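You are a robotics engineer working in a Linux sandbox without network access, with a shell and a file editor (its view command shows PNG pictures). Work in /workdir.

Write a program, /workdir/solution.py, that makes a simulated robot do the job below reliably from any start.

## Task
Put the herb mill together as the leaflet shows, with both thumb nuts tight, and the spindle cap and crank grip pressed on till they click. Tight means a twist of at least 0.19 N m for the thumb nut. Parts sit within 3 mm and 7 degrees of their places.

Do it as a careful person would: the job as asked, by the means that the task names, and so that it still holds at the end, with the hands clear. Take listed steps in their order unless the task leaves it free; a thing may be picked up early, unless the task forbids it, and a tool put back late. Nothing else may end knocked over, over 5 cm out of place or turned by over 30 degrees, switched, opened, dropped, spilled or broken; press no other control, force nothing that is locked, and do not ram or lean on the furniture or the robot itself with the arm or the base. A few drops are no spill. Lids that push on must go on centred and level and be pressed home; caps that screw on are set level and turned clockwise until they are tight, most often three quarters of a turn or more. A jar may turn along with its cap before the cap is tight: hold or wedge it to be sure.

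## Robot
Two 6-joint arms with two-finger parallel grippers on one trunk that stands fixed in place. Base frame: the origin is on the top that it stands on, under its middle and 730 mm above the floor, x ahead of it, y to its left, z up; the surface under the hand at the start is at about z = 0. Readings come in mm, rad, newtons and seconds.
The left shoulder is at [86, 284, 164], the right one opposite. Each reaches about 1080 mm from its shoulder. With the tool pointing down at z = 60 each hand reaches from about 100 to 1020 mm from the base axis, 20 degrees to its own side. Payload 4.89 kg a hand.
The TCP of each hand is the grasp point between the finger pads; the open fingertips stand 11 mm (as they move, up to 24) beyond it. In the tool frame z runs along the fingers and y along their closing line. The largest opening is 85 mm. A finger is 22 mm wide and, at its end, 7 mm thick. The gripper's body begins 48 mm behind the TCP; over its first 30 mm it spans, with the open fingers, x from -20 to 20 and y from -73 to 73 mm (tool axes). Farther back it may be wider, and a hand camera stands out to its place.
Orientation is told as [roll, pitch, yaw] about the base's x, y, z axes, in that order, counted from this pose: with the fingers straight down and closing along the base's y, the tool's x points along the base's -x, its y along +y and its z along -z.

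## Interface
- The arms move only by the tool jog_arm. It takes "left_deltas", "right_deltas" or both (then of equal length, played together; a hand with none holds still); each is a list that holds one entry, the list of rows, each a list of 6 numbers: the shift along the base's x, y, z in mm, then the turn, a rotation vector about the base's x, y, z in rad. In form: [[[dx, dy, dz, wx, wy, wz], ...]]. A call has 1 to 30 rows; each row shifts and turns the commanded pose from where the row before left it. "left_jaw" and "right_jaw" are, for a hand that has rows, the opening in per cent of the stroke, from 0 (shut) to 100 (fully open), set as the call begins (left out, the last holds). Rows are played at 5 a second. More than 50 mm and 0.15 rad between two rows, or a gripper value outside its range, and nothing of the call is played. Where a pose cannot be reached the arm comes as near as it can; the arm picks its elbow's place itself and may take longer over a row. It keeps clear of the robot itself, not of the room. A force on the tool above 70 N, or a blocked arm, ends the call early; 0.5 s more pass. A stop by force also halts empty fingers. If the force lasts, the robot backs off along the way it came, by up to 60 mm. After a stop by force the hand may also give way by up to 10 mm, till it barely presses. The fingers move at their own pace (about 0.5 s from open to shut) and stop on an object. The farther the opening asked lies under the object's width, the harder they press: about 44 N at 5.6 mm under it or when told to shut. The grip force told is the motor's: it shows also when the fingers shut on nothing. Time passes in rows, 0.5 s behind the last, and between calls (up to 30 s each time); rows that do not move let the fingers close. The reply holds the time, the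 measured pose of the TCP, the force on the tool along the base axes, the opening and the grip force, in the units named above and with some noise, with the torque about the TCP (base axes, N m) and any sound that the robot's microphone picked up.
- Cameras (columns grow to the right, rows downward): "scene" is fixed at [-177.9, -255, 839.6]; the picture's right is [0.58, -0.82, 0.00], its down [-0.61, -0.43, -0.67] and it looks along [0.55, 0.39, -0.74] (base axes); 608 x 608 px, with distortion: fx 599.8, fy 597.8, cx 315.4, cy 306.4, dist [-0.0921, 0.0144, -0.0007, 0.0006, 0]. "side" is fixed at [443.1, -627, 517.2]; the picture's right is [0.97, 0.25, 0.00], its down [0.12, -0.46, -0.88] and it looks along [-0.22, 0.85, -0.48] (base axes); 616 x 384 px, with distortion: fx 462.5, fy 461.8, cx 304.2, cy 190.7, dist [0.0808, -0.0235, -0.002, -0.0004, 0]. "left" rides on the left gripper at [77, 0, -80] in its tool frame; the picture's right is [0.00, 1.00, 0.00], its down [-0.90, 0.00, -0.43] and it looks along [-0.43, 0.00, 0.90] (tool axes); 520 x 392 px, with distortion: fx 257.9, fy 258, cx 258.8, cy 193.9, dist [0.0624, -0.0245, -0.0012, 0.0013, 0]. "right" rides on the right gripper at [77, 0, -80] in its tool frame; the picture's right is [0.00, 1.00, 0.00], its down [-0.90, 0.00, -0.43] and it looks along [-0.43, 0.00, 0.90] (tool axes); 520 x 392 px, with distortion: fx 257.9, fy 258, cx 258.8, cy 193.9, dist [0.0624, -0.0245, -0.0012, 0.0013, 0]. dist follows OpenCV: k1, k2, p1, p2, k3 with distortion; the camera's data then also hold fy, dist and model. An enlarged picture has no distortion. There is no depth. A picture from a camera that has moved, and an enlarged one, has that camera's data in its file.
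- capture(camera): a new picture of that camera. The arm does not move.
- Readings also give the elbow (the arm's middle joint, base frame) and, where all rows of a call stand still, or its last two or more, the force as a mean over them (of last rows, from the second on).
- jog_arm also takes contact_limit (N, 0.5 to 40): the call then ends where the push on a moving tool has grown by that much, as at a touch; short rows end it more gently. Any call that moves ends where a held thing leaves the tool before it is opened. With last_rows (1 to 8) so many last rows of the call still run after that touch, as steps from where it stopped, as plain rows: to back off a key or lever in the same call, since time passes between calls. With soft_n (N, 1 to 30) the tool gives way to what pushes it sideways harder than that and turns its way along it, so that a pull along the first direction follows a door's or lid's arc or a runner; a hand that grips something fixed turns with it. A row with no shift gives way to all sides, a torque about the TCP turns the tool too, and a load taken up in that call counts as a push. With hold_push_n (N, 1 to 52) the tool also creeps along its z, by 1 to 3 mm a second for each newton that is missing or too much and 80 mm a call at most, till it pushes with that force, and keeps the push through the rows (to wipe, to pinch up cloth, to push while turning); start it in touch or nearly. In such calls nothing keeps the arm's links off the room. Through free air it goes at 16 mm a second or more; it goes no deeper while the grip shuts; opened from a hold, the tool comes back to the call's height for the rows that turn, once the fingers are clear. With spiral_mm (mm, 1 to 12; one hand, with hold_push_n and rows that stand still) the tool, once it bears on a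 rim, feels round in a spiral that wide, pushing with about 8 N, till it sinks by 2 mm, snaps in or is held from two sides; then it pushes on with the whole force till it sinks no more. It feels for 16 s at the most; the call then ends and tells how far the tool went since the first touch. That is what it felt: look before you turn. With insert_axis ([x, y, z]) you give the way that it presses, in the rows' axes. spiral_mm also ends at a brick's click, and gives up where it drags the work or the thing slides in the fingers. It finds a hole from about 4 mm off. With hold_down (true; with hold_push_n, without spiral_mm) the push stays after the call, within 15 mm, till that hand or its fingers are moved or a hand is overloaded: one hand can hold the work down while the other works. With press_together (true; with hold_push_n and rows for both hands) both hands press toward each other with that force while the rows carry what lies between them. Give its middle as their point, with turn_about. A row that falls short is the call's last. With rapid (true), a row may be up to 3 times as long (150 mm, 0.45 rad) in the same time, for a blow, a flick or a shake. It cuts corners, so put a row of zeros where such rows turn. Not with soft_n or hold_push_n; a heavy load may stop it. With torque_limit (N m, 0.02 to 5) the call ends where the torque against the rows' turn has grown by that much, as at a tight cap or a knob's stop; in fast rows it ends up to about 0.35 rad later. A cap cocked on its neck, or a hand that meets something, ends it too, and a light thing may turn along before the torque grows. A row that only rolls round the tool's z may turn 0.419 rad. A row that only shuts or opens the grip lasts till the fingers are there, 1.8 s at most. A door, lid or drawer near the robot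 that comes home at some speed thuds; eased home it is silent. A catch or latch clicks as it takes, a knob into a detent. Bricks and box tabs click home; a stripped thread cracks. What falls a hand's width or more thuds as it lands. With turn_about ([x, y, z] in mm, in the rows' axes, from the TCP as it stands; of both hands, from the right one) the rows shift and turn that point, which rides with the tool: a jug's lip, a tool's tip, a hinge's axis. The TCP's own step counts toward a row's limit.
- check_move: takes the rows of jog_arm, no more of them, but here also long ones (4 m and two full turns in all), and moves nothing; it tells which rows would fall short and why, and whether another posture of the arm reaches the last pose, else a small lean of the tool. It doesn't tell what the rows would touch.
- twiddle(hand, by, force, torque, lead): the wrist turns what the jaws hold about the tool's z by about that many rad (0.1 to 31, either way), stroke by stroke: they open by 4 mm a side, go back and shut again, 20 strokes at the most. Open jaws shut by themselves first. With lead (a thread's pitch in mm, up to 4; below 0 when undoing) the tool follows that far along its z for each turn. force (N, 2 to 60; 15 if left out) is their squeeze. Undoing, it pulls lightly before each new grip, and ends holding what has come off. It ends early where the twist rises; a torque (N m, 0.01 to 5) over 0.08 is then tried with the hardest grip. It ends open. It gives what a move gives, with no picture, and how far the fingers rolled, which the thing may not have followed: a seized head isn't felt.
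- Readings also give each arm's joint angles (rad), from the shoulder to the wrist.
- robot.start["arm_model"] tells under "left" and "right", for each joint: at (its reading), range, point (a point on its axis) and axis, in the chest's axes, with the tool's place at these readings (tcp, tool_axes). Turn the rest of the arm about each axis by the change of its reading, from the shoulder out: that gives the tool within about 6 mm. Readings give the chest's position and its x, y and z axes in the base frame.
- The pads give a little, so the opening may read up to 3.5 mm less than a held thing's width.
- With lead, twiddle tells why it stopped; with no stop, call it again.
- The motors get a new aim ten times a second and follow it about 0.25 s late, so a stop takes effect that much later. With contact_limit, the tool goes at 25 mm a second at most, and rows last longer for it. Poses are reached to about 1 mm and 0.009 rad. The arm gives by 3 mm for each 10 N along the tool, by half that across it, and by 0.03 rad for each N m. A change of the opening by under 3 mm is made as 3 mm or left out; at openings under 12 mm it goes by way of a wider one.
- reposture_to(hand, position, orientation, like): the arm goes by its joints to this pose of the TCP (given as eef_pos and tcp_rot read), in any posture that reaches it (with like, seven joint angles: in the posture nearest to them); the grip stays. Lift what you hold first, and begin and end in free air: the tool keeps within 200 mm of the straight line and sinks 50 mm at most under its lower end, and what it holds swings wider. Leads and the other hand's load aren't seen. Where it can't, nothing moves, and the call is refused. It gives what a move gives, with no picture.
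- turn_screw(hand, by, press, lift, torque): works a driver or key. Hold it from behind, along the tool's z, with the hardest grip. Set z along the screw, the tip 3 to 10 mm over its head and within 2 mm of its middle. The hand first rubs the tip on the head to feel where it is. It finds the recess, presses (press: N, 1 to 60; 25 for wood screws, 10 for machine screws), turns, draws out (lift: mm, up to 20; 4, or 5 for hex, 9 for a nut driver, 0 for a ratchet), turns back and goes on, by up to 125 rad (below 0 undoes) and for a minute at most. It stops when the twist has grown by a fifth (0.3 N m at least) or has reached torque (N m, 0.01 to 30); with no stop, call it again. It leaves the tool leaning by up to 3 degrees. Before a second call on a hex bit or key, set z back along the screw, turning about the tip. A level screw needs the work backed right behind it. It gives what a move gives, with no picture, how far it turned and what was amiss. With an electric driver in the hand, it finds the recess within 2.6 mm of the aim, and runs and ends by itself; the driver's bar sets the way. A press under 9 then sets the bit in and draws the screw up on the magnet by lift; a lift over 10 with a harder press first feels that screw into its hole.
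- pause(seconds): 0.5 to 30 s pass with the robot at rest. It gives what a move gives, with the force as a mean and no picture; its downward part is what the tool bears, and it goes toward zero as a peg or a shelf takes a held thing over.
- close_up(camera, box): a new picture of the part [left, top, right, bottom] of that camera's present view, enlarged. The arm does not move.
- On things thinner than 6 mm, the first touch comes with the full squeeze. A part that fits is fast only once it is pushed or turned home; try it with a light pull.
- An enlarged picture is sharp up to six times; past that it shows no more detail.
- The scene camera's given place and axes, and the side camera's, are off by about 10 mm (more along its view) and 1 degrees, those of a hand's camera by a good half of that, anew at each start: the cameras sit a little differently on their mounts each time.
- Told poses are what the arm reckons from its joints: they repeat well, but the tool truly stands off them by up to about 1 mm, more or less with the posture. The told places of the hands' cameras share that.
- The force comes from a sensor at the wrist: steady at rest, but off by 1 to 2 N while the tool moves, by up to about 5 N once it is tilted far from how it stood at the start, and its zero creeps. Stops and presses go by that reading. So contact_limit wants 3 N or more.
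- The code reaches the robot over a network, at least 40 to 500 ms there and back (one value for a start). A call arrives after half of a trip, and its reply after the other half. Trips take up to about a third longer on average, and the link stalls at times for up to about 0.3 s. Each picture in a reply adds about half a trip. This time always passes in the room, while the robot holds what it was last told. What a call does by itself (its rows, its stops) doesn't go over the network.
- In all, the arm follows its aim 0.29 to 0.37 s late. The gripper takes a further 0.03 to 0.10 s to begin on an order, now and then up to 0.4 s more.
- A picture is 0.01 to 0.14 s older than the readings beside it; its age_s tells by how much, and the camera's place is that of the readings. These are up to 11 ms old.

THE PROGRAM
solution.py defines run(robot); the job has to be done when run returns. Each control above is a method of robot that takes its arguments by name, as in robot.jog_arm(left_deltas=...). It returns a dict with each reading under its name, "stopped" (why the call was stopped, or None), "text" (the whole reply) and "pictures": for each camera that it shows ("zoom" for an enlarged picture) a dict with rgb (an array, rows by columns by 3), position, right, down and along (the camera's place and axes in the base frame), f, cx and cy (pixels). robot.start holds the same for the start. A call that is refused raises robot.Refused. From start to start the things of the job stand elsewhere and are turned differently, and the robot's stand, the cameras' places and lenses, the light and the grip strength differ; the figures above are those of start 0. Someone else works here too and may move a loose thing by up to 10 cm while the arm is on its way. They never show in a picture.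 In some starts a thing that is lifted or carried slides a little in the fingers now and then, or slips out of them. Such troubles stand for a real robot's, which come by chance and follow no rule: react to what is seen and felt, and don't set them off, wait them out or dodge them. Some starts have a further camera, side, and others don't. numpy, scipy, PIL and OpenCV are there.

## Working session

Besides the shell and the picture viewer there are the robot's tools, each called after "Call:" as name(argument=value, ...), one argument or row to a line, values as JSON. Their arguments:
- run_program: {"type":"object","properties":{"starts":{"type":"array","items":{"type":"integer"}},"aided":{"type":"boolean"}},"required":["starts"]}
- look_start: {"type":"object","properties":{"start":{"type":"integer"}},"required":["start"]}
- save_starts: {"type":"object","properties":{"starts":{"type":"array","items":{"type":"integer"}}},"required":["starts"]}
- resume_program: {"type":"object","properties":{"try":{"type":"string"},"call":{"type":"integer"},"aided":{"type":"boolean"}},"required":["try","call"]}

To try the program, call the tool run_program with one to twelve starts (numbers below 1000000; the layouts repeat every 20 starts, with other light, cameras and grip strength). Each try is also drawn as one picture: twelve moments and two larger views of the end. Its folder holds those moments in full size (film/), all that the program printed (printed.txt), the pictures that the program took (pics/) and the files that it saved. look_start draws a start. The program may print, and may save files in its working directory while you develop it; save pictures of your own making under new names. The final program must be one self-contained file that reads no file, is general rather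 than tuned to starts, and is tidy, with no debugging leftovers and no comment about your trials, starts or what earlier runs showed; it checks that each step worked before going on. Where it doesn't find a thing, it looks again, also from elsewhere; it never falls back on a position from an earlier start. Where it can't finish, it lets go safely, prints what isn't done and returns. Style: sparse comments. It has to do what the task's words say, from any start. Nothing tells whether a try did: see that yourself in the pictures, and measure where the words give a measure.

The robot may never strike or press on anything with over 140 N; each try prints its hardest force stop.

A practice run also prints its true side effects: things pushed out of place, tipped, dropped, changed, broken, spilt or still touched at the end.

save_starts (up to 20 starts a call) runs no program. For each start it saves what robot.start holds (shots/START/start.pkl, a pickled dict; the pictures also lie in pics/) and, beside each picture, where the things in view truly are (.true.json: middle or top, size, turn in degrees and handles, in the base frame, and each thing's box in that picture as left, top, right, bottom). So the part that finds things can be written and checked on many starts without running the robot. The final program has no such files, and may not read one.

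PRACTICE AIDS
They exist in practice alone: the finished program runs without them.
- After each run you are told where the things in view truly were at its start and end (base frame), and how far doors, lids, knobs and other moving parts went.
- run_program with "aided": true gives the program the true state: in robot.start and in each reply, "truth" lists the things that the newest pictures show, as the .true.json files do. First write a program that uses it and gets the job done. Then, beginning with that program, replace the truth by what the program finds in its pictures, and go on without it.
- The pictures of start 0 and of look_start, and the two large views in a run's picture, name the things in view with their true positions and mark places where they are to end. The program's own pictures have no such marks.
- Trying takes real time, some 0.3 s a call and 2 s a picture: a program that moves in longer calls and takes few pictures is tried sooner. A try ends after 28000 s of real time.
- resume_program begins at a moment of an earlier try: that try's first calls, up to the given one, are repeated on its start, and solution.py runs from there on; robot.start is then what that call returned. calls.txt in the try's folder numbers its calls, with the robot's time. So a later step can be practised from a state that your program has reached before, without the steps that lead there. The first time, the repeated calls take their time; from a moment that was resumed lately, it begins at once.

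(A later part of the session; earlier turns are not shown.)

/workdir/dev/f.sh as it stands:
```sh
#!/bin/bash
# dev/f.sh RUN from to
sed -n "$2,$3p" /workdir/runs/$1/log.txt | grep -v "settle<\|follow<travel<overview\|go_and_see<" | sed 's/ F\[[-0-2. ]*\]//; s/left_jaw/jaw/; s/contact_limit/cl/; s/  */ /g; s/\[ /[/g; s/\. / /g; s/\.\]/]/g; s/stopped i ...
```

Call:
run_program(
  starts=[100,101,102,103,104,105,106,107,108,109],
)

```text
start 100: the program ran to its end; ended at 1125 s after 634 calls; force stops 0; side effects: none; picture: runs/044_start100/film.png
truly, at the start (base frame, mm): mill housing middle [415.0, 122.0, 52.0], turned 97.0 degrees; catch drawer middle [384.0, 435.0, 19.0], turned -140.0 degrees; spindle middle [361.0, 318.0, 59.0], turned -70.0 degrees; burr spring middle [189.0, 124.0, 6.0], turned -82.0 degrees; cone burr middle [192.0, 310.0, 10.0], turned -35.0 degrees; ring burr middle [286.0, 198.0, 15.0], turned -81.0 degrees; hopper middle [459.0, -94.0, 21.0], turned -87.0 degrees; crank middle [254.0, -58.0, 10.0], turned -81.0 degrees; thumb nut middle [222.0, 39.0, 11.0], turned -29.0 degrees; thumb nut middle [327.0, -8.0, 11.0], turned 119.0 degrees; spindle cap middle [184.0, -60.0, 8.0], turned 179.0 degrees; crank grip middle [243.0, -139.0, 16.0], turned 57.0 degrees; leaflet middle [613.0, 169.0, 133.0], turned -91.0 degrees; cornflower tea packet middle [460.0, -222.0, 10.0], turned -90.0 degrees; spindle stand middle [361.0, 318.0, 15.0], turned -70.0 degrees; marigold tea packet middle [360.0, -222.0, 10.0], turned -90.0 degrees
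truly, at the end (base frame, mm): mill housing middle [367.0, 89.0, 52.0], turned 96.0 degrees; catch drawer middle [372.0, 90.0, 29.0], turned 96.0 degrees; spindle middle [355.0, 88.0, 103.0], turned -82.0 degrees; burr spring middle [355.0, 87.0, 72.0], turned -79.0 degrees; cone burr middle [355.0, 88.0, 88.0], turned -44.0 degrees; ring burr middle [354.0, 88.0, 75.0], turned -75.0 degrees; hopper middle [355.0, 88.0, 111.0], turned -83.0 degrees; crank middle [351.0, 123.0, 144.0], turned 98.0 degrees; thumb nut middle [348.0, 149.0, 105.0], turned -47.0 degrees; thumb nut middle [362.0, 26.0, 105.0], turned 135.0 degrees; spindle cap middle [355.0, 89.0, 156.0], turned -174.0 degrees; crank grip middle [345.0, 159.0, 153.0], turned 63.0 degrees; cream mailer back wall middle [413.0, -490.0, 2.0], turned to -0.0 degrees (shut 90.0, open 0.0); cream mailer middle [327.0, -490.0, 2.0], turned -90.0 degrees; cream mailer left back ear middle [411.0, -375.0, 2.0], turned to 0.0 degrees (shut 90.0, open 0.0); cream mailer lid middle [496.0, -490.0, 2.0], turned to -0.0 degrees (shut 90.0, open 0.0)
truly, parts that move: cream mailer back wall turns from 90 (shut) to 0 (open) degrees: -0 at the start, -0 to -0 on the way, -0 at the end; cream mailer left back ear turns from 90 (shut) to 0 (open) degrees: 0 at the start, 0 to 0 on the way, 0 at the end; cream mailer lid turns from 90 (shut) to 0 (open) degrees: -0 at the start, -0 to -0 on the way, -0 at the end; cream mailer left inner wall turns from 90 (shut) to 0 (open) degrees: 0 at the start, 0 to 0 on the way, 0 at the end; cream mailer left wall top turns from 90 (shut) to 0 (open) degrees: 0 at the start, 0 to 0 on the way, 0 at the end
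Trying again: the drawer has shifted in the fingers
The nut took a twist of 0.36 N m.
The nut took a twist of 0.34 N m.
The herb mill is together.

start 101: the program ran to its end; ended at 1274 s after 756 calls; force stops 0; side effects: none; picture: runs/044_start101/film.png
truly, at the start (base frame, mm): mill housing middle [403.0, 105.0, 52.0], turned -153.0 degrees; catch drawer middle [363.0, 389.0, 19.0], turned -97.0 degrees; spindle middle [427.0, 273.0, 59.0], turned -111.0 degrees; burr spring middle [199.0, 96.0, 6.0], turned 28.0 degrees; cone burr middle [484.0, 371.0, 10.0], turned 135.0 degrees; ring burr middle [148.0, 287.0, 15.0], turned -17.0 degrees; hopper middle [342.0, -85.0, 21.0], turned 145.0 degrees; crank middle [189.0, 19.0, 10.0], turned 101.0 degrees; thumb nut middle [361.0, -190.0, 11.0], turned 9.0 degrees; thumb nut middle [133.0, 15.0, 11.0], turned 131.0 degrees; spindle cap middle [483.0, -103.0, 8.0], turned 54.0 degrees; crank grip middle [566.0, -166.0, 16.0], turned -122.0 degrees; spindle stand middle [427.0, 273.0, 15.0], turned -111.0 degrees; leaflet middle [625.0, 81.0, 133.0], turned -92.0 degrees; cornflower tea packet middle [460.0, -272.0, 10.0], turned -90.0 degrees; marigold tea packet middle [360.0, -272.0, 10.0], turned -90.0 degrees
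truly, at the end (base frame, mm): mill housing middle [403.0, 104.0, 52.0], turned -153.0 degrees; catch drawer middle [400.0, 109.0, 29.0], turned -153.0 degrees; spindle middle [408.0, 93.0, 103.0], turned -152.0 degrees; burr spring middle [409.0, 93.0, 72.0], turned 21.0 degrees; cone burr middle [408.0, 93.0, 88.0], turned 127.0 degrees; ring burr middle [409.0, 93.0, 75.0], turned -22.0 degrees; hopper middle [408.0, 93.0, 111.0], turned -153.0 degrees; crank middle [377.0, 77.0, 144.0], turned -152.0 degrees; thumb nut middle [353.0, 65.0, 105.0], turned 25.0 degrees; thumb nut middle [464.0, 121.0, 105.0], turned 110.0 degrees; spindle cap middle [407.0, 93.0, 156.0], turned 52.0 degrees; crank grip middle [344.0, 60.0, 153.0], turned -168.0 degrees; cream mailer left back ear middle [411.0, -425.0, 2.0], turned to 0.0 degrees (shut 90.0, open 0.0); cream mailer back wall middle [413.0, -540.0, 2.0], turned to -0.0 degrees (shut 90.0, open 0.0); cream mailer middle [327.0, -540.0, 2.0], turned -90.0 degrees; cream mailer left outer wall middle [327.0, -417.0, 2.0], turned to -0.0 degrees (shut 90.0, open 0.0)
truly, parts that move: cream mailer left back ear turns from 90 (shut) to 0 (open) degrees: 0 at the start, 0 to 0 on the way, 0 at the end; cream mailer back wall turns from 90 (shut) to 0 (open) degrees: -0 at the start, -0 to -0 on the way, -0 at the end; cream mailer left outer wall turns from 90 (shut) to 0 (open) degrees: -0 at the start, -0 to -0 on the way, -0 at the end; cream mailer left inner wall turns from 90 (shut) to 0 (open) degrees: 0 at the start, 0 to 0 on the way, 0 at the end; cream mailer left lid wing turns from 90 (shut) to 0 (open) degrees: 0 at the start, 0 to 0 on the way, 0 at the end
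The nut took a twist of 0.31 N m.
The nut took a twist of 0.34 N m.
The herb mill is together.

start 102: the program ran to its end; ended at 1224 s after 667 calls; force stops 0; side effects: none; picture: runs/044_start102/film.png
truly, at the start (base frame, mm): mill housing middle [274.0, 108.0, 52.0], turned 27.0 degrees; catch drawer middle [311.0, 356.0, 19.0], turned -116.0 degrees; spindle middle [428.0, 149.0, 59.0], turned -101.0 degrees; burr spring middle [479.0, 423.0, 6.0], turned -150.0 degrees; cone burr middle [294.0, -55.0, 10.0], turned 125.0 degrees; ring burr middle [386.0, 257.0, 15.0], turned 75.0 degrees; hopper middle [443.0, -77.0, 21.0], turned 92.0 degrees; crank middle [154.0, -112.0, 10.0], turned 85.0 degrees; thumb nut middle [312.0, 245.0, 11.0], turned 164.0 degrees; thumb nut middle [378.0, -96.0, 11.0], turned -107.0 degrees; spindle cap middle [103.0, -31.0, 8.0], turned -46.0 degrees; crank grip middle [458.0, 38.0, 16.0], turned -54.0 degrees; leaflet middle [628.0, 100.0, 133.0], turned -90.0 degrees; cornflower tea packet middle [460.0, -272.0, 10.0], turned -90.0 degrees; spindle stand middle [428.0, 149.0, 15.0], turned -101.0 degrees; marigold tea packet middle [360.0, -272.0, 10.0], turned -90.0 degrees
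truly, at the end (base frame, mm): mill housing middle [297.0, 75.0, 52.0], turned 34.0 degrees; catch drawer middle [300.0, 70.0, 29.0], turned 34.0 degrees; spindle middle [291.0, 85.0, 103.0], turned -146.0 degrees; burr spring middle [290.0, 85.0, 72.0], turned -137.0 degrees; cone burr middle [290.0, 85.0, 88.0], turned 135.0 degrees; ring burr middle [291.0, 85.0, 75.0], turned 78.0 degrees; hopper middle [290.0, 85.0, 111.0], turned 34.0 degrees; crank middle [320.0, 105.0, 144.0], turned 34.0 degrees; thumb nut middle [342.0, 120.0, 105.0], turned 129.0 degrees; thumb nut middle [239.0, 50.0, 105.0], turned -134.0 degrees; spindle cap middle [291.0, 86.0, 156.0], turned -42.0 degrees; crank grip middle [350.0, 125.0, 153.0], turned -52.0 degrees; cream mailer left back ear middle [411.0, -425.0, 2.0], turned to 0.0 degrees (shut 90.0, open 0.0); cream mailer back wall middle [412.0, -540.0, 2.0], turned to -0.0 degrees (shut 90.0, open 0.0); cream mailer middle [327.0, -540.0, 2.0], turned -90.0 degrees; cream mailer left outer wall middle [327.0, -418.0, 2.0], turned to -0.0 degrees (shut 90.0, open 0.0)
truly, parts that move: cream mailer left back ear turns from 90 (shut) to 0 (open) degrees: 0 at the start, 0 to 0 on the way, 0 at the end; cream mailer left outer wall turns from 90 (shut) to 0 (open) degrees: -0 at the start, -0 to -0 on the way, -0 at the end; cream mailer left wall top turns from 90 (shut) to 0 (open) degrees: 0 at the start, 0 to 0 on the way, 0 at the end; cream mailer left lid wing turns from 90 (shut) to 0 (open) degrees: 0 at the start, 0 to 0 on the way, 0 at the end; cream mailer back wall turns from 90 (shut) to 0 (open) degrees: -0 at the start, -0 to -0 on the way, -0 at the end; cream mailer left inner wall turns from 90 (shut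) to 0 (open) degrees: 0 at the start, 0 to 0 on the way, 0 at the end
The nut took a twist of 0.35 N m.
The nut took a twist of 0.33 N m.
The herb mill is together.

start 103: the program ran to its end; ended at 1280 s after 715 calls; force stops 0; side effects: none; picture: runs/044_start103/film.png
truly, at the start (base frame, mm): mill housing middle [223.0, 192.0, 52.0], turned -113.0 degrees; catch drawer middle [218.0, 417.0, 19.0], turned -151.0 degrees; spindle middle [375.0, 211.0, 59.0], turned -59.0 degrees; burr spring middle [134.0, 64.0, 6.0], turned 173.0 degrees; ring burr middle [372.0, 321.0, 15.0], turned 95.0 degrees; hopper middle [352.0, -139.0, 21.0], turned -86.0 degrees; crank middle [271.0, -71.0, 10.0], turned 64.0 degrees; thumb nut middle [201.0, 7.0, 11.0], turned 23.0 degrees; thumb nut middle [78.0, 82.0, 11.0], turned 19.0 degrees; spindle cap middle [252.0, -146.0, 8.0], turned -156.0 degrees; crank grip middle [131.0, -117.0, 16.0], turned 121.0 degrees; leaflet middle [534.0, 115.0, 133.0], turned -90.0 degrees; spindle stand middle [375.0, 211.0, 15.0], turned -59.0 degrees; cornflower tea packet middle [360.0, -272.0, 10.0], turned -90.0 degrees
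truly, at the end (base frame, mm): mill housing middle [322.0, 63.0, 52.0], turned -120.0 degrees; catch drawer middle [317.0, 66.0, 29.0], turned -120.0 degrees; spindle middle [332.0, 56.0, 103.0], turned -31.0 degrees; cone burr middle [333.0, 57.0, 88.0], turned -23.0 degrees; ring burr middle [332.0, 57.0, 75.0], turned 96.0 degrees; hopper middle [333.0, 56.0, 111.0], turned 60.0 degrees; crank middle [315.0, 26.0, 144.0], turned -121.0 degrees; thumb nut middle [364.0, 110.0, 105.0], turned -36.0 degrees; thumb nut middle [301.0, 3.0, 105.0], turned 126.0 degrees; spindle cap middle [332.0, 55.0, 156.0], turned -157.0 degrees; crank grip middle [296.0, -5.0, 153.0], turned 122.0 degrees; leaflet middle [580.0, -540.0, 148.0], turned -90.0 degrees; cream mailer left lid wing middle [397.0, -437.0, 2.0], turned to 0.0 degrees (shut 90.0, open 0.0); cream mailer lid middle [396.0, -540.0, 2.0], turned to -0.0 degrees (shut 90.0, open 0.0); cream mailer left back ear middle [311.0, -425.0, 2.0], turned to 0.0 degrees (shut 90.0, open 0.0); cream mailer back wall middle [312.0, -540.0, 2.0], turned to -0.0 degrees (shut 90.0, open 0.0)
truly, parts that move: cream mailer left lid wing turns from 90 (shut) to 0 (open) degrees: 0 at the start, 0 to 0 on the way, 0 at the end; cream mailer lid turns from 90 (shut) to 0 (open) degrees: -0 at the start, -0 to -0 on the way, -0 at the end; cream mailer left back ear turns from 90 (shut) to 0 (open) degrees: 0 at the start, 0 to 0 on the way, 0 at the end; cream mailer back wall turns from 90 (shut) to 0 (open) degrees: -0 at the start, -0 to -0 on the way, -0 at the end; cream mailer left inner wall turns from 90 (shut) to 0 (open) degrees: 0 at the start, 0 to 0 on the way, 0 at the end
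The nut took a twist of 0.31 N m.
The nut took a twist of 0.33 N m.
Trying again: the mill has been moved
The herb mill is together.

start 104: the program ran to its end; ended at 1509 s after 813 calls; force stops 0; side effects: none; picture: runs/044_start104/film.png
truly, at the start (base frame, mm): mill housing middle [370.0, 254.0, 52.0], turned 90.0 degrees; catch drawer middle [194.0, 344.0, 19.0], turned 171.0 degrees; spindle middle [376.0, 433.0, 59.0], turned -109.0 degrees; burr spring middle [275.0, 370.0, 6.0], turned -177.0 degrees; cone burr middle [199.0, 536.0, 10.0], turned -130.0 degrees; ring burr middle [452.0, 550.0, 15.0], turned -79.0 degrees; hopper middle [370.0, -7.0, 21.0], turned -96.0 degrees; crank middle [31.0, 114.0, 10.0], turned 31.0 degrees; thumb nut middle [235.0, 217.0, 11.0], turned 178.0 degrees; thumb nut middle [480.0, 14.0, 11.0], turned -174.0 degrees; spindle cap middle [319.0, 138.0, 8.0], turned -114.0 degrees; crank grip middle [76.0, 192.0, 16.0], turned -105.0 degrees; cornflower tea packet middle [410.0, -122.0, 10.0], turned -90.0 degrees; marigold tea packet middle [310.0, -122.0, 10.0], turned -90.0 degrees; spindle stand middle [376.0, 433.0, 15.0], turned -109.0 degrees; leaflet middle [577.0, 288.0, 133.0], turned -88.0 degrees
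truly, at the end (base frame, mm): mill housing middle [324.0, 200.0, 52.0], turned 97.0 degrees; catch drawer middle [329.0, 201.0, 29.0], turned 97.0 degrees; spindle middle [311.0, 199.0, 103.0], turned -82.0 degrees; burr spring middle [312.0, 199.0, 72.0], turned -160.0 degrees; cone burr middle [311.0, 199.0, 88.0], turned -133.0 degrees; ring burr middle [311.0, 199.0, 75.0], turned -73.0 degrees; hopper middle [311.0, 199.0, 111.0], turned -83.0 degrees; crank middle [307.0, 234.0, 143.0], turned 97.0 degrees; thumb nut middle [304.0, 260.0, 105.0], turned 85.0 degrees; thumb nut middle [318.0, 137.0, 105.0], turned 123.0 degrees; spindle cap middle [311.0, 200.0, 156.0], turned -110.0 degrees; crank grip middle [303.0, 270.0, 152.0], turned -55.0 degrees; cream mailer right back ear middle [361.0, -505.0, 2.0], turned to 0.0 degrees (shut 90.0, open 0.0); cream mailer right lid wing middle [447.0, -493.0, 2.0], turned to 0.0 degrees (shut 90.0, open 0.0); cream mailer back wall middle [363.0, -390.0, 2.0], turned to -0.0 degrees (shut 90.0, open 0.0); cream mailer lid middle [446.0, -390.0, 2.0], turned to -0.0 degrees (shut 90.0, open 0.0)
truly, parts that move: cream mailer back wall turns from 90 (shut) to 0 (open) degrees: -0 at the start, -0 to -0 on the way, -0 at the end; cream mailer lid turns from 90 (shut) to 0 (open) degrees: -0 at the start, -0 to -0 on the way, -0 at the end; cream mailer right back ear turns from 90 (shut) to 0 (open) degrees: 0 at the start, 0 to 0 on the way, 0 at the end; cream mailer right lid wing turns from 90 (shut) to 0 (open) degrees: 0 at the start, 0 to 0 on the way, 0 at the end; cream mailer left inner wall turns from 90 (shut) to 0 (open) degrees: 0 at the start, 0 to 0 on the way, 0 at the end; cream mailer left wall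 top turns from 90 (shut) to 0 (open) degrees: 0 at the start, 0 to 0 on the way, 0 at the end; cream mailer left lid wing turns from 90 (shut) to 0 (open) degrees: 0 at the start, 0 to 0 on the way, 0 at the end; cream mailer left back ear turns from 90 (shut) to 0 (open) degrees: 0 at the start, 0 to 0 on the way, 0 at the end
Trying again: the ring slipped out of the fingers
The nut took a twist of 0.31 N m.
The nut took a twist of 0.27 N m.
Trying again: the crank slipped out of the fingers
Trying again: the crank slipped out of the fingers
Trying again: it did not check out
The herb mill is together.

start 105: the program ran to its end; ended at 984 s after 579 calls; force stops 0; side effects: none; picture: runs/044_start105/film.png
truly, at the start (base frame, mm): mill housing middle [378.0, 100.0, 52.0], turned -90.0 degrees; catch drawer middle [142.0, 242.0, 19.0], turned -144.0 degrees; spindle middle [453.0, 248.0, 59.0], turned -82.0 degrees; burr spring middle [344.0, 233.0, 6.0], turned -52.0 degrees; cone burr middle [190.0, 99.0, 10.0], turned 39.0 degrees; ring burr middle [368.0, 294.0, 15.0], turned 40.0 degrees; hopper middle [411.0, -81.0, 21.0], turned 91.0 degrees; crank middle [204.0, -63.0, 10.0], turned -41.0 degrees; thumb nut middle [331.0, -209.0, 11.0], turned 149.0 degrees; thumb nut middle [229.0, 185.0, 11.0], turned 87.0 degrees; spindle cap middle [303.0, -27.0, 8.0], turned 68.0 degrees; crank grip middle [226.0, 43.0, 16.0], turned -145.0 degrees; leaflet middle [623.0, 39.0, 133.0], turned -88.0 degrees; spindle stand middle [453.0, 248.0, 15.0], turned -82.0 degrees; cornflower tea packet middle [460.0, -272.0, 10.0], turned -90.0 degrees; marigold tea packet middle [360.0, -272.0, 10.0], turned -90.0 degrees
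truly, at the end (base frame, mm): mill housing middle [377.0, 100.0, 52.0], turned -90.0 degrees; catch drawer middle [372.0, 99.0, 29.0], turned -90.0 degrees; spindle middle [390.0, 99.0, 103.0], turned -89.0 degrees; burr spring middle [390.0, 100.0, 72.0], turned -53.0 degrees; cone burr middle [390.0, 100.0, 88.0], turned 36.0 degrees; ring burr middle [390.0, 100.0, 75.0], turned 40.0 degrees; hopper middle [390.0, 99.0, 111.0], turned 90.0 degrees; crank middle [391.0, 64.0, 143.0], turned -89.0 degrees; thumb nut middle [390.0, 38.0, 105.0], turned 128.0 degrees; thumb nut middle [390.0, 162.0, 105.0], turned 65.0 degrees; spindle cap middle [390.0, 98.0, 156.0], turned 69.0 degrees; crank grip middle [391.0, 27.0, 152.0], turned -144.0 degrees; cream mailer left back ear middle [411.0, -425.0, 2.0], turned to 0.0 degrees (shut 90.0, open 0.0); cream mailer back wall middle [412.0, -540.0, 2.0], turned to -0.0 degrees (shut 90.0, open 0.0); cream mailer middle [327.0, -540.0, 2.0], turned -90.0 degrees; cream mailer left outer wall middle [327.0, -418.0, 2.0], turned to -0.0 degrees (shut 90.0, open 0.0)
truly, parts that move: cream mailer left back ear turns from 90 (shut) to 0 (open) degrees: 0 at the start, 0 to 0 on the way, 0 at the end; cream mailer back wall turns from 90 (shut) to 0 (open) degrees: -0 at the start, -0 to -0 on the way, -0 at the end; cream mailer left outer wall turns from 90 (shut) to 0 (open) degrees: -0 at the start, -0 to -0 on the way, -0 at the end; cream mailer left inner wall turns from 90 (shut) to 0 (open) degrees: 0 at the start, 0 to 0 on the way, 0 at the end
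The nut took a twist of 0.34 N m.
The nut took a twist of 0.33 N m.
The herb mill is together.

start 106: the program ran to its end; ended at 1103 s after 735 calls; force stops 0; side effects: none; picture: runs/044_start106/film.png
truly, at the start (base frame, mm): mill housing middle [343.0, 179.0, 52.0], turned -94.0 degrees; catch drawer middle [387.0, 441.0, 19.0], turned 18.0 degrees; spindle middle [364.0, 327.0, 59.0], turned -62.0 degrees; burr spring middle [233.0, 117.0, 6.0], turned -133.0 degrees; cone burr middle [236.0, 213.0, 10.0], turned 178.0 degrees; ring burr middle [130.0, 154.0, 15.0], turned 84.0 degrees; hopper middle [409.0, -2.0, 21.0], turned -88.0 degrees; crank middle [132.0, -25.0, 10.0], turned -116.0 degrees; thumb nut middle [463.0, 187.0, 11.0], turned 20.0 degrees; thumb nut middle [204.0, -3.0, 11.0], turned -53.0 degrees; spindle cap middle [255.0, 14.0, 8.0], turned 52.0 degrees; crank grip middle [501.0, -159.0, 16.0], turned 109.0 degrees; cornflower tea packet middle [460.0, -222.0, 10.0], turned -90.0 degrees; leaflet middle [619.0, 168.0, 133.0], turned -87.0 degrees; spindle stand middle [364.0, 327.0, 15.0], turned -62.0 degrees; marigold tea packet middle [360.0, -222.0, 10.0], turned -90.0 degrees
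truly, at the end (base frame, mm): mill housing middle [343.0, 179.0, 52.0], turned -94.0 degrees; catch drawer middle [337.0, 180.0, 29.0], turned -94.0 degrees; spindle middle [355.0, 178.0, 103.0], turned -94.0 degrees; burr spring middle [355.0, 178.0, 72.0], turned -143.0 degrees; cone burr middle [355.0, 178.0, 88.0], turned -175.0 degrees; ring burr middle [355.0, 178.0, 75.0], turned 126.0 degrees; hopper middle [355.0, 178.0, 111.0], turned -94.0 degrees; crank middle [353.0, 143.0, 144.0], turned -94.0 degrees; thumb nut middle [360.0, 240.0, 105.0], turned -22.0 degrees; thumb nut middle [351.0, 116.0, 105.0], turned -111.0 degrees; spindle cap middle [355.0, 177.0, 156.0], turned 52.0 degrees; crank grip middle [350.0, 107.0, 153.0], turned 103.0 degrees; cream mailer back wall middle [412.0, -490.0, 2.0], turned to -0.0 degrees (shut 90.0, open 0.0); cream mailer middle [327.0, -490.0, 2.0], turned -90.0 degrees; cream mailer lid middle [496.0, -490.0, 2.0], turned to -0.0 degrees (shut 90.0, open 0.0); cream mailer left back ear middle [411.0, -375.0, 2.0], turned to 0.0 degrees (shut 90.0, open 0.0)
truly, parts that move: cream mailer back wall turns from 90 (shut) to 0 (open) degrees: -0 at the start, -0 to -0 on the way, -0 at the end; cream mailer lid turns from 90 (shut) to 0 (open) degrees: -0 at the start, -0 to -0 on the way, -0 at the end; cream mailer left back ear turns from 90 (shut) to 0 (open) degrees: 0 at the start, 0 to 0 on the way, 0 at the end; cream mailer left inner wall turns from 90 (shut) to 0 (open) degrees: 0 at the start, 0 to 0 on the way, 0 at the end; cream mailer left wall top turns from 90 (shut) to 0 (open) degrees: 0 at the start, 0 to 0 on the way, 0 at the end; cream mailer left lid wing turns from 90 (shut) to 0 (open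) degrees: 0 at the start, 0 to 0 on the way, 0 at the end
Trying again: the grip is no longer where it was
The nut took a twist of 0.35 N m.
The nut took a twist of 0.39 N m.
The herb mill is together.

start 107: the program ran to its end; ended at 1135 s after 671 calls; force stops 0; side effects: none; picture: runs/044_start107/film.png
truly, at the start (base frame, mm): mill housing middle [340.0, 86.0, 52.0], turned -97.0 degrees; catch drawer middle [174.0, 140.0, 19.0], turned -30.0 degrees; spindle middle [435.0, 302.0, 59.0], turned -89.0 degrees; burr spring middle [281.0, 371.0, 6.0], turned 118.0 degrees; cone burr middle [92.0, 281.0, 10.0], turned -80.0 degrees; ring burr middle [401.0, 421.0, 15.0], turned -35.0 degrees; hopper middle [440.0, -139.0, 21.0], turned 76.0 degrees; crank middle [266.0, -85.0, 10.0], turned 55.0 degrees; thumb nut middle [351.0, -87.0, 11.0], turned -117.0 degrees; thumb nut middle [259.0, -174.0, 11.0], turned 51.0 degrees; spindle cap middle [169.0, -24.0, 8.0], turned 33.0 degrees; crank grip middle [341.0, -139.0, 16.0], turned 83.0 degrees; leaflet middle [631.0, 146.0, 133.0], turned -90.0 degrees; spindle stand middle [435.0, 302.0, 15.0], turned -89.0 degrees; cornflower tea packet middle [460.0, -272.0, 10.0], turned -90.0 degrees; marigold tea packet middle [360.0, -272.0, 10.0], turned -90.0 degrees
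truly, at the end (base frame, mm): mill housing middle [340.0, 87.0, 52.0], turned -98.0 degrees; catch drawer middle [334.0, 87.0, 29.0], turned -98.0 degrees; spindle middle [352.0, 84.0, 103.0], turned -98.0 degrees; cone burr middle [352.0, 85.0, 88.0], turned -28.0 degrees; ring burr middle [351.0, 85.0, 75.0], turned -42.0 degrees; hopper middle [352.0, 84.0, 111.0], turned 82.0 degrees; crank middle [347.0, 49.0, 143.0], turned -98.0 degrees; thumb nut middle [360.0, 146.0, 105.0], turned 149.0 degrees; thumb nut middle [344.0, 23.0, 105.0], turned -13.0 degrees; spindle cap middle [352.0, 83.0, 156.0], turned 41.0 degrees; crank grip middle [342.0, 13.0, 152.0], turned 87.0 degrees; cream mailer left back ear middle [411.0, -425.0, 2.0], turned to 0.0 degrees (shut 90.0, open 0.0); cream mailer back wall middle [412.0, -540.0, 2.0], turned to -0.0 degrees (shut 90.0, open 0.0); cream mailer middle [327.0, -540.0, 2.0], turned -90.0 degrees; cream mailer left outer wall middle [327.0, -418.0, 2.0], turned to -0.0 degrees (shut 90.0, open 0.0); cream mailer left wall top middle [327.0, -385.0, 2.0], turned to 0.0 degrees (shut 90.0, open 0.0)
truly, parts that move: cream mailer left back ear turns from 90 (shut) to 0 (open) degrees: 0 at the start, 0 to 0 on the way, 0 at the end; cream mailer back wall turns from 90 (shut) to 0 (open) degrees: -0 at the start, -0 to -0 on the way, -0 at the end; cream mailer left outer wall turns from 90 (shut) to 0 (open) degrees: -0 at the start, -0 to -0 on the way, -0 at the end; cream mailer left inner wall turns from 90 (shut) to 0 (open) degrees: 0 at the start, 0 to 0 on the way, 0 at the end; cream mailer left wall top turns from 90 (shut) to 0 (open) degrees: 0 at the start, 0 to 0 on the way, 0 at the end
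The nut took a twist of 0.31 N m.
The nut took a twist of 0.30 N m.
The herb mill is together.

start 108: the program ran to its end; ended at 1066 s after 630 calls; force stops 0; side effects: none; picture: runs/044_start108/film.png
truly, at the start (base frame, mm): mill housing middle [399.0, 31.0, 52.0], turned -87.0 degrees; catch drawer middle [251.0, 283.0, 19.0], turned 86.0 degrees; spindle middle [340.0, 163.0, 59.0], turned -94.0 degrees; burr spring middle [338.0, 270.0, 6.0], turned 172.0 degrees; cone burr middle [244.0, -15.0, 10.0], turned 118.0 degrees; ring burr middle [505.0, 387.0, 15.0], turned -178.0 degrees; hopper middle [566.0, -193.0, 21.0], turned -178.0 degrees; crank middle [168.0, 111.0, 10.0], turned 111.0 degrees; thumb nut middle [443.0, -110.0, 11.0], turned 15.0 degrees; thumb nut middle [258.0, 50.0, 11.0], turned -168.0 degrees; spindle cap middle [166.0, -41.0, 8.0], turned 33.0 degrees; crank grip middle [276.0, -132.0, 16.0], turned 81.0 degrees; leaflet middle [615.0, 121.0, 133.0], turned -95.0 degrees; spindle stand middle [340.0, 163.0, 15.0], turned -94.0 degrees; cornflower tea packet middle [460.0, -272.0, 10.0], turned -90.0 degrees; marigold tea packet middle [360.0, -272.0, 10.0], turned -90.0 degrees
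truly, at the end (base frame, mm): mill housing middle [399.0, 31.0, 52.0], turned -88.0 degrees; catch drawer middle [394.0, 31.0, 29.0], turned -88.0 degrees; spindle middle [412.0, 31.0, 103.0], turned -88.0 degrees; burr spring middle [411.0, 31.0, 72.0], turned 170.0 degrees; cone burr middle [412.0, 31.0, 88.0], turned 133.0 degrees; ring burr middle [411.0, 31.0, 75.0], turned -177.0 degrees; hopper middle [412.0, 31.0, 111.0], turned 92.0 degrees; crank middle [413.0, -4.0, 143.0], turned -88.0 degrees; thumb nut middle [414.0, -30.0, 105.0], turned -3.0 degrees; thumb nut middle [409.0, 94.0, 105.0], turned -51.0 degrees; spindle cap middle [412.0, 30.0, 156.0], turned 36.0 degrees; crank grip middle [414.0, -41.0, 152.0], turned 82.0 degrees; cream mailer left back ear middle [411.0, -425.0, 2.0], turned to 0.0 degrees (shut 90.0, open 0.0); cream mailer back wall middle [412.0, -540.0, 2.0], turned to -0.0 degrees (shut 90.0, open 0.0); cream mailer middle [327.0, -540.0, 2.0], turned -90.0 degrees; cream mailer left outer wall middle [327.0, -418.0, 2.0], turned to -0.0 degrees (shut 90.0, open 0.0)
truly, parts that move: cream mailer left back ear turns from 90 (shut) to 0 (open) degrees: 0 at the start, 0 to 0 on the way, 0 at the end; cream mailer back wall turns from 90 (shut) to 0 (open) degrees: -0 at the start, -0 to -0 on the way, -0 at the end; cream mailer left outer wall turns from 90 (shut) to 0 (open) degrees: -0 at the start, -0 to -0 on the way, -0 at the end; cream mailer left lid wing turns from 90 (shut) to 0 (open) degrees: 0 at the start, 0 to 0 on the way, 0 at the end; cream mailer left inner wall turns from 90 (shut) to 0 (open) degrees: 0 at the start, 0 to 0 on the way, 0 at the end
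The nut took a twist of 0.34 N m.
The nut took a twist of 0.33 N m.
Trying again: the crank slipped out of the fingers
The herb mill is together.

start 109: the program ran to its end; ended at 1222 s after 598 calls; force stops 0; side effects: none; picture: runs/044_start109/film.png
truly, at the start (base frame, mm): mill housing middle [413.0, 74.0, 52.0], turned 157.0 degrees; catch drawer middle [212.0, 394.0, 19.0], turned -45.0 degrees; spindle middle [359.0, 292.0, 59.0], turned -125.0 degrees; burr spring middle [180.0, 221.0, 6.0], turned 178.0 degrees; cone burr middle [251.0, 191.0, 10.0], turned -168.0 degrees; ring burr middle [500.0, 427.0, 15.0], turned -87.0 degrees; hopper middle [567.0, -183.0, 21.0], turned -14.0 degrees; crank middle [154.0, -155.0, 10.0], turned -160.0 degrees; thumb nut middle [371.0, -121.0, 11.0], turned 66.0 degrees; thumb nut middle [295.0, -196.0, 11.0], turned 13.0 degrees; spindle cap middle [380.0, -59.0, 8.0], turned -149.0 degrees; crank grip middle [238.0, 59.0, 16.0], turned -17.0 degrees; leaflet middle [633.0, 121.0, 133.0], turned -90.0 degrees; cornflower tea packet middle [460.0, -272.0, 10.0], turned -90.0 degrees; marigold tea packet middle [360.0, -272.0, 10.0], turned -90.0 degrees; spindle stand middle [359.0, 292.0, 15.0], turned -125.0 degrees
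truly, at the end (base frame, mm): mill housing middle [413.0, 74.0, 52.0], turned 157.0 degrees; catch drawer middle [415.0, 79.0, 29.0], turned 157.0 degrees; spindle middle [408.0, 63.0, 103.0], turned -112.0 degrees; burr spring middle [409.0, 63.0, 72.0], turned 174.0 degrees; cone burr middle [409.0, 63.0, 88.0], turned -163.0 degrees; ring burr middle [408.0, 63.0, 75.0], turned -79.0 degrees; hopper middle [409.0, 63.0, 111.0], turned -23.0 degrees; crank middle [376.0, 76.0, 144.0], turned 158.0 degrees; thumb nut middle [465.0, 38.0, 105.0], turned 63.0 degrees; thumb nut middle [351.0, 86.0, 105.0], turned -2.0 degrees; spindle cap middle [408.0, 63.0, 156.0], turned -141.0 degrees; crank grip middle [342.0, 89.0, 153.0], turned -6.0 degrees; cream mailer left back ear middle [411.0, -425.0, 2.0], turned to 0.0 degrees (shut 90.0, open 0.0); cream mailer back wall middle [413.0, -540.0, 2.0], turned to -0.0 degrees (shut 90.0, open 0.0); cream mailer middle [327.0, -540.0, 2.0], turned -90.0 degrees; cream mailer left outer wall middle [327.0, -417.0, 2.0], turned to -0.0 degrees (shut 90.0, open 0.0)
truly, parts that move: cream mailer left back ear turns from 90 (shut) to 0 (open) degrees: 0 at the start, 0 to 0 on the way, 0 at the end; cream mailer back wall turns from 90 (shut) to 0 (open) degrees: -0 at the start, -0 to -0 on the way, -0 at the end; cream mailer left outer wall turns from 90 (shut) to 0 (open) degrees: -0 at the start, -0 to -0 on the way, -0 at the end; cream mailer left lid wing turns from 90 (shut) to 0 (open) degrees: 0 at the start, 0 to 0 on the way, 0 at the end; cream mailer left inner wall turns from 90 (shut) to 0 (open) degrees: 0 at the start, 0 to 0 on the way, 0 at the end
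The nut took a twist of 0.36 N m.
Trying again: the nut slipped out of the fingers
The nut took a twist of 0.32 N m.
The herb mill is together.
```

View /workdir/runs/044_start104/film.png

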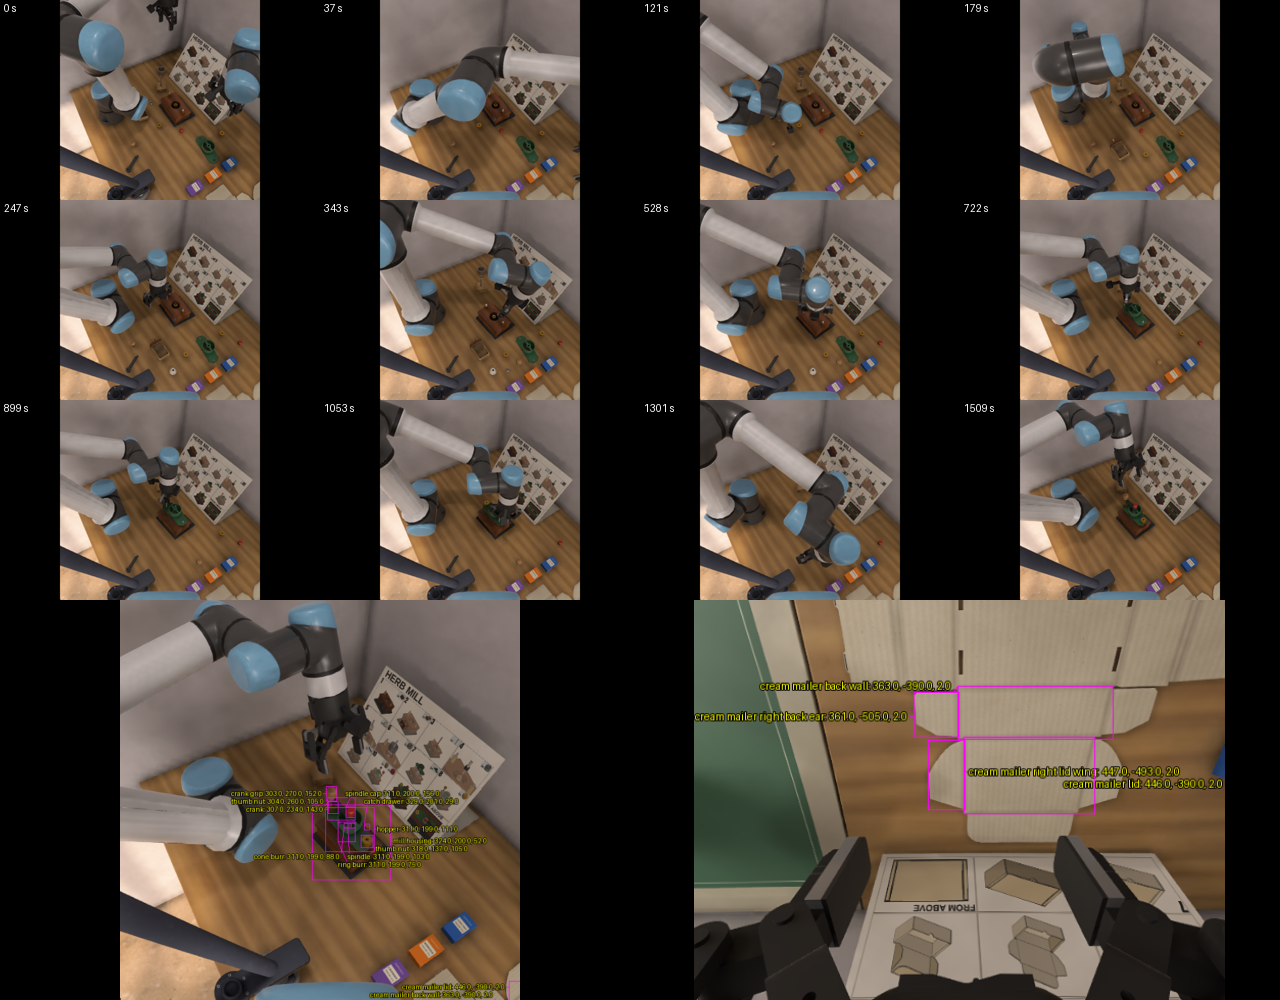

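```bash
cd /workdir; for r in runs/044_*; do echo "$r: $(grep -c snap $r/log.txt) snaps; $(grep -ci 'thud\|crack' $r/log.txt) thuds; $(tail -1 $r/log.txt); $(grep -c 'spiral' $r/log.txt) spirals; $(grep -c '== sweep' $r/log.txt) sweeps"; done; grep -n 'check_mill' runs/044_start103/log.txt | grep fit | cut -c1-150 | tail -5; grep -n '^==\|^!!' runs/044_start104/log.txt | tail -22
```

```text
runs/044_start100: 2 snaps; 0 thuds; real 1496 cpu 88; 0 spirals; 0 sweeps
runs/044_start101: 2 snaps; 0 thuds; real 1496 cpu 102; 1 spirals; 1 sweeps
runs/044_start102: 2 snaps; 0 thuds; real 1500 cpu 96; 1 spirals; 0 sweeps
runs/044_start103: 2 snaps; 0 thuds; real 1558 cpu 96; 0 spirals; 0 sweeps
runs/044_start104: 2 snaps; 0 thuds; real 1833 cpu 116; 1 spirals; 0 sweeps
runs/044_start105: 2 snaps; 0 thuds; real 1270 cpu 79; 0 spirals; 0 sweeps
runs/044_start106: 2 snaps; 0 thuds; real 1503 cpu 130; 0 spirals; 1 sweeps
runs/044_start107: 2 snaps; 0 thuds; real 1507 cpu 84; 0 spirals; 0 sweeps
runs/044_start108: 2 snaps; 1 thuds; real 1433 cpu 91; 0 spirals; 0 sweeps
runs/044_start109: 2 snaps; 0 thuds; real 1491 cpu 86; 1 spirals; 0 sweeps
596:   fit146 measure_mill<check_mill housing q0.84 d[-1.6 -0.7  0.   0.   0.  -0.1] at [332.5  57.7   0. ] yaw -120.4
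597:   fit147 measure_mill<check_mill spindle q0.87 d[-0.   0.  -0.1 -0.2  0.2  0.1] at [332.5  57.7  47.9] yaw -120.4
604:   fit150 check_mill<approach housing q0.83 d[4.9 0.5 0.  0.  0.  0.1] at [330.4  53.3   0. ] yaw -120.3
636:   fit161 check_mill<approach housing q0.72 d[ 0.4  0.8  0.   0.   0.  -0. ] at [333.1  56.8   0. ] yaw -120.5
682:   fit176 check_mill<approach housing q0.79 d[ 0.5  0.6  0.   0.   0.  -0.3] at [332.8  56.7   0. ] yaw -120.6
625:== slip_on crank
629:== bring_out crank
635:!! bring_out: the crank slipped out of the fingers
636:!! slip_on: the crank slipped out of the fingers
638:== slip_on crank
645:== bring_out crank
654:== set_down 
656:!! set_down: the crank slipped out of the fingers
657:!! bring_out: the crank slipped out of the fingers
658:!! slip_on: the crank slipped out of the fingers
660:== slip_on crank
684:== is_seated crank
694:== pinch_on grip
695:== slip_on grip
719:== is_seated grip
729:== pinch grip
740:== is_seated grip
750:== press_on cap
772:== is_seated cap
782:== point_crank 
794:== point_crank 
799:== stand_clear 
```

```bash
cd /workdir && dev/f.sh 044_start104 625 684 190; echo; dev/f.sh 044_start104 782 800 170; echo; grep -n '^== \(bring_out\|slide_h\)' runs/044_start104/log.txt
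```

```text
== slip_on crank
#636 t1251 follow<travel<go_and_see l [71 137.4 84.7] [0 20 31] w85.3 g0 jaw=100 
 fit145 inspect<see crank q0.92 d[-1.2 -0.3 0 0 0 -0.1] at [1.5 97.6 0 ] yaw 31.1
== bring_out crank
#640 t1256 follow<take<lift l [32.1 115.3 55.4] [-0 -0 31] w29.6 g0 jaw=34.8 
 fit146 take<lift crank q0.89 d[0.1 -0.3 0 0 0 0 ] at [1.8 97.4 0 ] yaw 31.2
#642 t1259 take<lift<bring_out l [31.4 115.8 25.5] [-0 -0 31] w29.6 g0 cl=7 
#643 t1260 set_opening<take<lift l [31.4 115.9 25.6] [-0 -0 31] w13.9 g28 jaw=0 
#644 t1262 rise<lift<bring_out l [31.8 115.6 65.2] [-0 -0 31] w0.0 g23  the held thing left the tool; the commanded pose is now the measured one
!! bring_out: the crank slipped out of the fingers
!! slip_on: the crank slipped out of the fingers
#645 t1264 rise<back_off<fit l [31.8 115.7 65 ] [-0 -0 31] w0.0 g23 
== slip_on crank
#648 t1268 overview<search<find l [27.7 121.1 196.3] [0 25 45] w85.3 g0 
 candidates crank fit147 0.85@-3,96 0.64@57,133 0.29@72,76 0.26@-124,-43
#654 t1275 follow<travel<go_and_see l [66.9 131.4 84 ] [0 20 25] w85.3 g0 jaw=100 
 fit148 inspect<see crank q0.91 d[-0 0.3 0 0 0 -0.1] at [-3.3 96.1 0 ] yaw 31.9
== bring_out crank
#658 t1281 follow<take<lift l [25.7 114.2 55.9] [-0 0 32] w29.6 g0 jaw=34.8 
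 fit149 take<lift crank q0.88 d[0 -0.5 0 0 0 0.2] at [-3 95.7 0 ] yaw 32.0
#660 t1284 take<lift<bring_out l [26.4 115.2 25.4] [-0 0 32] w29.6 g0 cl=7 
#662 t1286 set_opening<take<lift l [26.3 115.2 25.2] [-0 0 32] w13.9 g28 jaw=0 
#663 t1288 rise<lift<bring_out l [26.1 115.3 65.6] [-0 0 32] w13.9 g28 
 fit150 check_hold<lift crank q0.84 d[0.1 0.1 -0.2 0 0 0 ] at [-3.7 96.8 40.2] yaw 31.9
 fit151 check_hold<lift crank q0.83 d[0.4 0 9.3 -0 -0.3 0 ] at [-3.5 96.9 39.7] yaw 31.9
== set_down 
#666 t1293 follow<travel<set_down l [204.6 50.4 57.5] [-0 0 -0] w0.0 g22  the held thing left the tool; the commanded pose is now the measured one
!! set_down: the crank slipped out of the fingers
!! bring_out: the crank slipped out of the fingers
!! slip_on: the crank slipped out of the fingers
#667 t1295 rise<back_off<fit l [204.5 50.4 57.5] [-0 0 -0] w0.0 g22 
== slip_on crank
#670 t1301 overview<search<find l [169.2 14.4 195.8] [0 25 -90] w85.3 g0 
 candidates crank fit152 0.85@171,52 0.54@239,55 0.26@261,-86 0.26@226,72
#676 t1308 follow<travel<go_and_see l [203.1 -24.5 110.4] [0 -0 -90] w85.3 g0 jaw=100 
 fit153 inspect<see crank q0.85 d[0.1 -0.4 0 0 0 0 ] at [170.7 51.4 0 ] yaw 3.3
#680 t1314 follow<take<lift l [169.5 51.3 54.8] [0 -0 -177] w38.0 g0 jaw=44.1 
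 fit154 take<lift crank q0.89 d[-0.2 0.2 0 0 0 -0 ] at [170.5 51.6 0 ] yaw 3.3
#682 t1317 take<lift<fetch l [170.8 51 25.9] [0 -0 -177] w38.0 g0 cl=7 
#683 t1319 set_opening<take<lift l [170.8 51 26 ] [0 -0 -177] w22.0 g28 jaw=0 
#684 t1321 rise<lift<fetch l [170.5 51.2 65.8] [0 -0 -177] w22.0 g28 
 fit155 check_hold<lift crank q0.84 d[-0.1 -0 -0.2 -0 -0 0.3] at [170.3 51.2 39.6] yaw 3.6
 fit156 check_hold<lift crank q0.85 d[-0 0 9.6 0 -0.8 0.2] at [170.4 51.2 39.4] yaw 3.5
#687 t1327 follow<travel<approach l [310 200.3 189.1] [0 -0 -64] w22.0 g28 
 fit157 check_hold<approach crank q0.73 d[-0 0 -0.2 0 -0 -0.1] at [310.1 200 162.7] yaw 115.8
 fit158 check_hold<approach crank q0.73 d[-0 -0 9.5 -0 -0.3 -0 ] at [310.1 200.1 162.4] yaw 115.8
 fit159 check_mill<approach housing q0.87 d[0.3 -0.4 0 0 0 0.1] at [310.4 199.7 0 ] yaw 96.6
#693 t1336 lower<slip_on<fit l [310.8 199.4 161.5] [-0 0 -84] w22.0 g28 cl=4  TOUCH
#694 t1338 set_opening<let_go<slip_on l [310.8 199.4 161.5] [-0 0 -84] w33.6 g0 jaw=40 
#695 t1340 rise<slip_on<fit l [310.6 199.5 191.4] [-0 0 -84] w33.6 g0 
== is_seated crank

== point_crank 
#794 t1482 follow<travel<go_and_see l [353.1 210.6 175.5] [0 20 17] w84.7 g0 jaw=100 
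 fit190 measure_mill<point_crank housing q0.81 d[0.4 -0 0 0 0 0 ] at [310.2 199.6 0 ] yaw 96.6
 fit191 measure_mill<point_crank crank q0.86 d[-0.3 0.1 -0 -0 -0 0.1] at [310.4 199.9 135.2] yaw 100.3
#799 t1489 follow<take<point_crank l [298.3 270 201.4] [0 0 81] w42.3 g0 jaw=49.4 
 fit192 take<point_crank grip q0.45 d[0.4 0.4 0 0 0 0 ] at [297.6 270.4 136.3] yaw 96.0
#801 t1492 take<point_crank<run l [298.2 270.4 170 ] [0 0 81] w42.3 g0 cl=7 
#802 t1493 set_opening<take<point_crank l [298.1 270.4 170.1] [0 0 81] w26.1 g28 jaw=0 
#803 t1496 point_crank<run<run l [302.8 271.2 170.1] [0 0 77] w26.1 g28 
#804 t1498 set_opening<let_go<point_crank l [302.8 271.2 170.1] [0 0 77] w38.9 g0 jaw=44.8 
#805 t1500 rise<point_crank<run l [303 271.1 200.3] [0 0 77] w38.9 g0 
== point_crank 
#807 t1502 follow<travel<go_and_see l [306 244 176] [0 20 97] w85.3 g0 jaw=100 
 fit193 measure_mill<point_crank housing q0.80 d[-0.1 -0.1 0 0 0 -0.1] at [310.3 199.5 0 ] yaw 96.5
 fit194 measure_mill<point_crank crank q0.86 d[-0 0.1 0 -0 -0 0 ] at [310.4 199.8 135.2] yaw 96.5
== stand_clear 
#811 t1506 rise<stand_clear<run l [306 244.1 176 ] [0 20 97] w85.3 g0 

55:== bring_out drawer
74:== bring_out nut
90:== bring_out cone
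109:== bring_out cap
125:== bring_out spring
144:== bring_out grip
157:== slide_housing 
629:== bring_out crank
645:== bring_out crank
```

```bash
cd /workdir && n=$(grep -n -i thud runs/044_start108/log.txt | cut -d: -f1); dev/f.sh 044_start108 $((n-14)) $((n+14)) 220; echo; dev/f.sh 044_start103 586 612 170
```

```text
== slip_on crank
#479 t875 follow<travel<go_and_see l [246.7 100 99.1] [-0 0 -9] w85.1 g0 jaw=100 
 fit123 inspect<see crank q0.91 d[0.1 0.2 0 0 0 0.1] at [180.3 78.3 0 ] yaw 111.2
#483 t879 follow<take<lift l [179.7 79.2 54.4] [0 0 -69] w37.8 g0 jaw=44.1 
 fit124 take<lift crank q0.89 d[-0.1 -0.4 0 0 0 0.2] at [180.7 78.4 0 ] yaw 111.4
#485 t882 take<lift<fetch l [179.9 79.2 25.4] [0 0 -69] w37.8 g0 cl=7 
#489 t887 set_opening<take<lift l [180.2 78.2 25.1] [0 0 -69] w22.1 g35 jaw=0 
#490 t889 rise<lift<fetch l [179.8 78.4 65.4] [0 0 -69] w22.1 g35 
 fit125 check_hold<lift crank q0.84 d[-0.2 -0 0.3 -0 -0 -0.3] at [179.8 78.3 40.6] yaw 110.9
 fit126 check_hold<lift crank q0.83 d[0.1 0 10.4 0 -1 -0.3] at [179.7 78.5 40.7] yaw 110.9
#493 t892 follow<travel<approach l [275.2 59.2 138.5] [0 0 -2] w0.0 g25 heard: thud |  the held thing left the tool; the commanded pose is now the measured one
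!! slip_on: the crank slipped out of the fingers
#494 t894 rise<back_off<fit l [275.2 59.2 138.4] [0 -0 -2] w0.0 g24 
== slip_on crank
#497 t900 overview<search<find l [275.2 24.8 186.9] [-0 25 -90] w85.1 g0 
 candidates crank fit127 0.85@257,61 0.48@193,87 0.36@271,119 0.26@214,79
#503 t907 follow<travel<go_and_see l [226.3 -6 100 ] [0 0 -90] w85.1 g0 jaw=100 
 fit128 inspect<see crank q0.80 d[0.1 -0.3 0 0 0 0.2] at [257.3 61.2 0 ] yaw 158.6
#507 t912 follow<take<lift l [256.7 61.3 54.7] [-0 -0 -22] w38.1 g0 jaw=44.1 
 fit129 take<lift crank q0.92 d[0.1 0.2 0 0 0 -0.1] at [257.1 61 0 ] yaw 158.5
#509 t914 take<lift<fetch l [256.7 61.2 25.3] [-0 0 -22] w38.1 g0 cl=7 

#598 t1124 rise<lift<fetch l [255.8 -101.3 65.7] [0 0 64] w22.0 g24 
 fit141 check_hold<lift crank q0.79 d[0.3 0.1 -0.2 0 0 -0.3] at [256.1 -100.6 40 ] yaw 63.7
 fit142 check_hold<lift crank q0.81 d[0.4 0 9.4 0 0.2 -0.3] at [256.1 -100.6 39.6] yaw 63.7
#601 t1132 follow<travel<approach l [334 57.6 189.7] [-0 -0 -120] w22.0 g23 
 fit143 check_hold<approach crank q0.78 d[-0.2 0 -0.1 -0 0 -0 ] at [333.8 57.1 164 ] yaw -120.2
 fit144 check_hold<approach crank q0.76 d[0.2 0 9.6 0 -0.9 0 ] at [333.6 56.7 163.6] yaw -120.2
 fit145 check_mill<approach housing q0.84 d[3.4 -0.3 0 0 0 -0.1] at [330.2 53.2 0 ] yaw -120.4
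#604 t1135 rise<check_mill<approach l [334.1 57.5 209.3] [-0 -0 -120] w22.0 g23 
#606 t1137 follow<travel<go_and_see l [311.3 13.7 185.1] [0 20 -120] w22.0 g23 
 fit146 measure_mill<check_mill housing q0.84 d[-1.6 -0.7 0 0 0 -0.1] at [332.5 57.7 0 ] yaw -120.4
 fit147 measure_mill<check_mill spindle q0.87 d[-0 0 -0.1 -0.2 0.2 0.1] at [332.5 57.7 47.9] yaw -120.4
!! slip_on: the mill has been moved
#610 t1140 rise<back_off<fit l [311.3 13.7 185.1] [0 20 -120] w22.0 g22 
== slip_on crank
#612 t1143 follow<travel<approach l [333.4 57.4 189.2] [0 0 -120] w22.0 g22 
 fit148 check_hold<approach crank q0.77 d[0.1 0 0.2 -0 0 0 ] at [333.3 57 163.6] yaw -120.5
 fit149 check_hold<approach crank q0.77 d[-0.1 0 10 -0 0.3 0 ] at [333.4 57 163.5] yaw -120.5
 fit150 check_mill<approach housing q0.83 d[4.9 0.5 0 0 0 0.1] at [330.4 53.3 0 ] yaw -120.3
#618 t1151 lower<slip_on<fit l [333.7 57.8 161.2] [-0 -0 -120] w22.0 g23 cl=4 
#619 t1153 set_opening<let_go<slip_on l [333.5 57.7 160.3] [-0 -0 -120] w34.1 g0 jaw=40 
#620 t1154 rise<slip_on<fit l [333.2 58.1 190.2] [-0 -0 -120] w34.1 g0 
== is_seated crank
#622 t1156 follow<travel<go_and_see l [311.3 15.8 232.8] [0 -0 -120] w84.7 g0 jaw=100 
```

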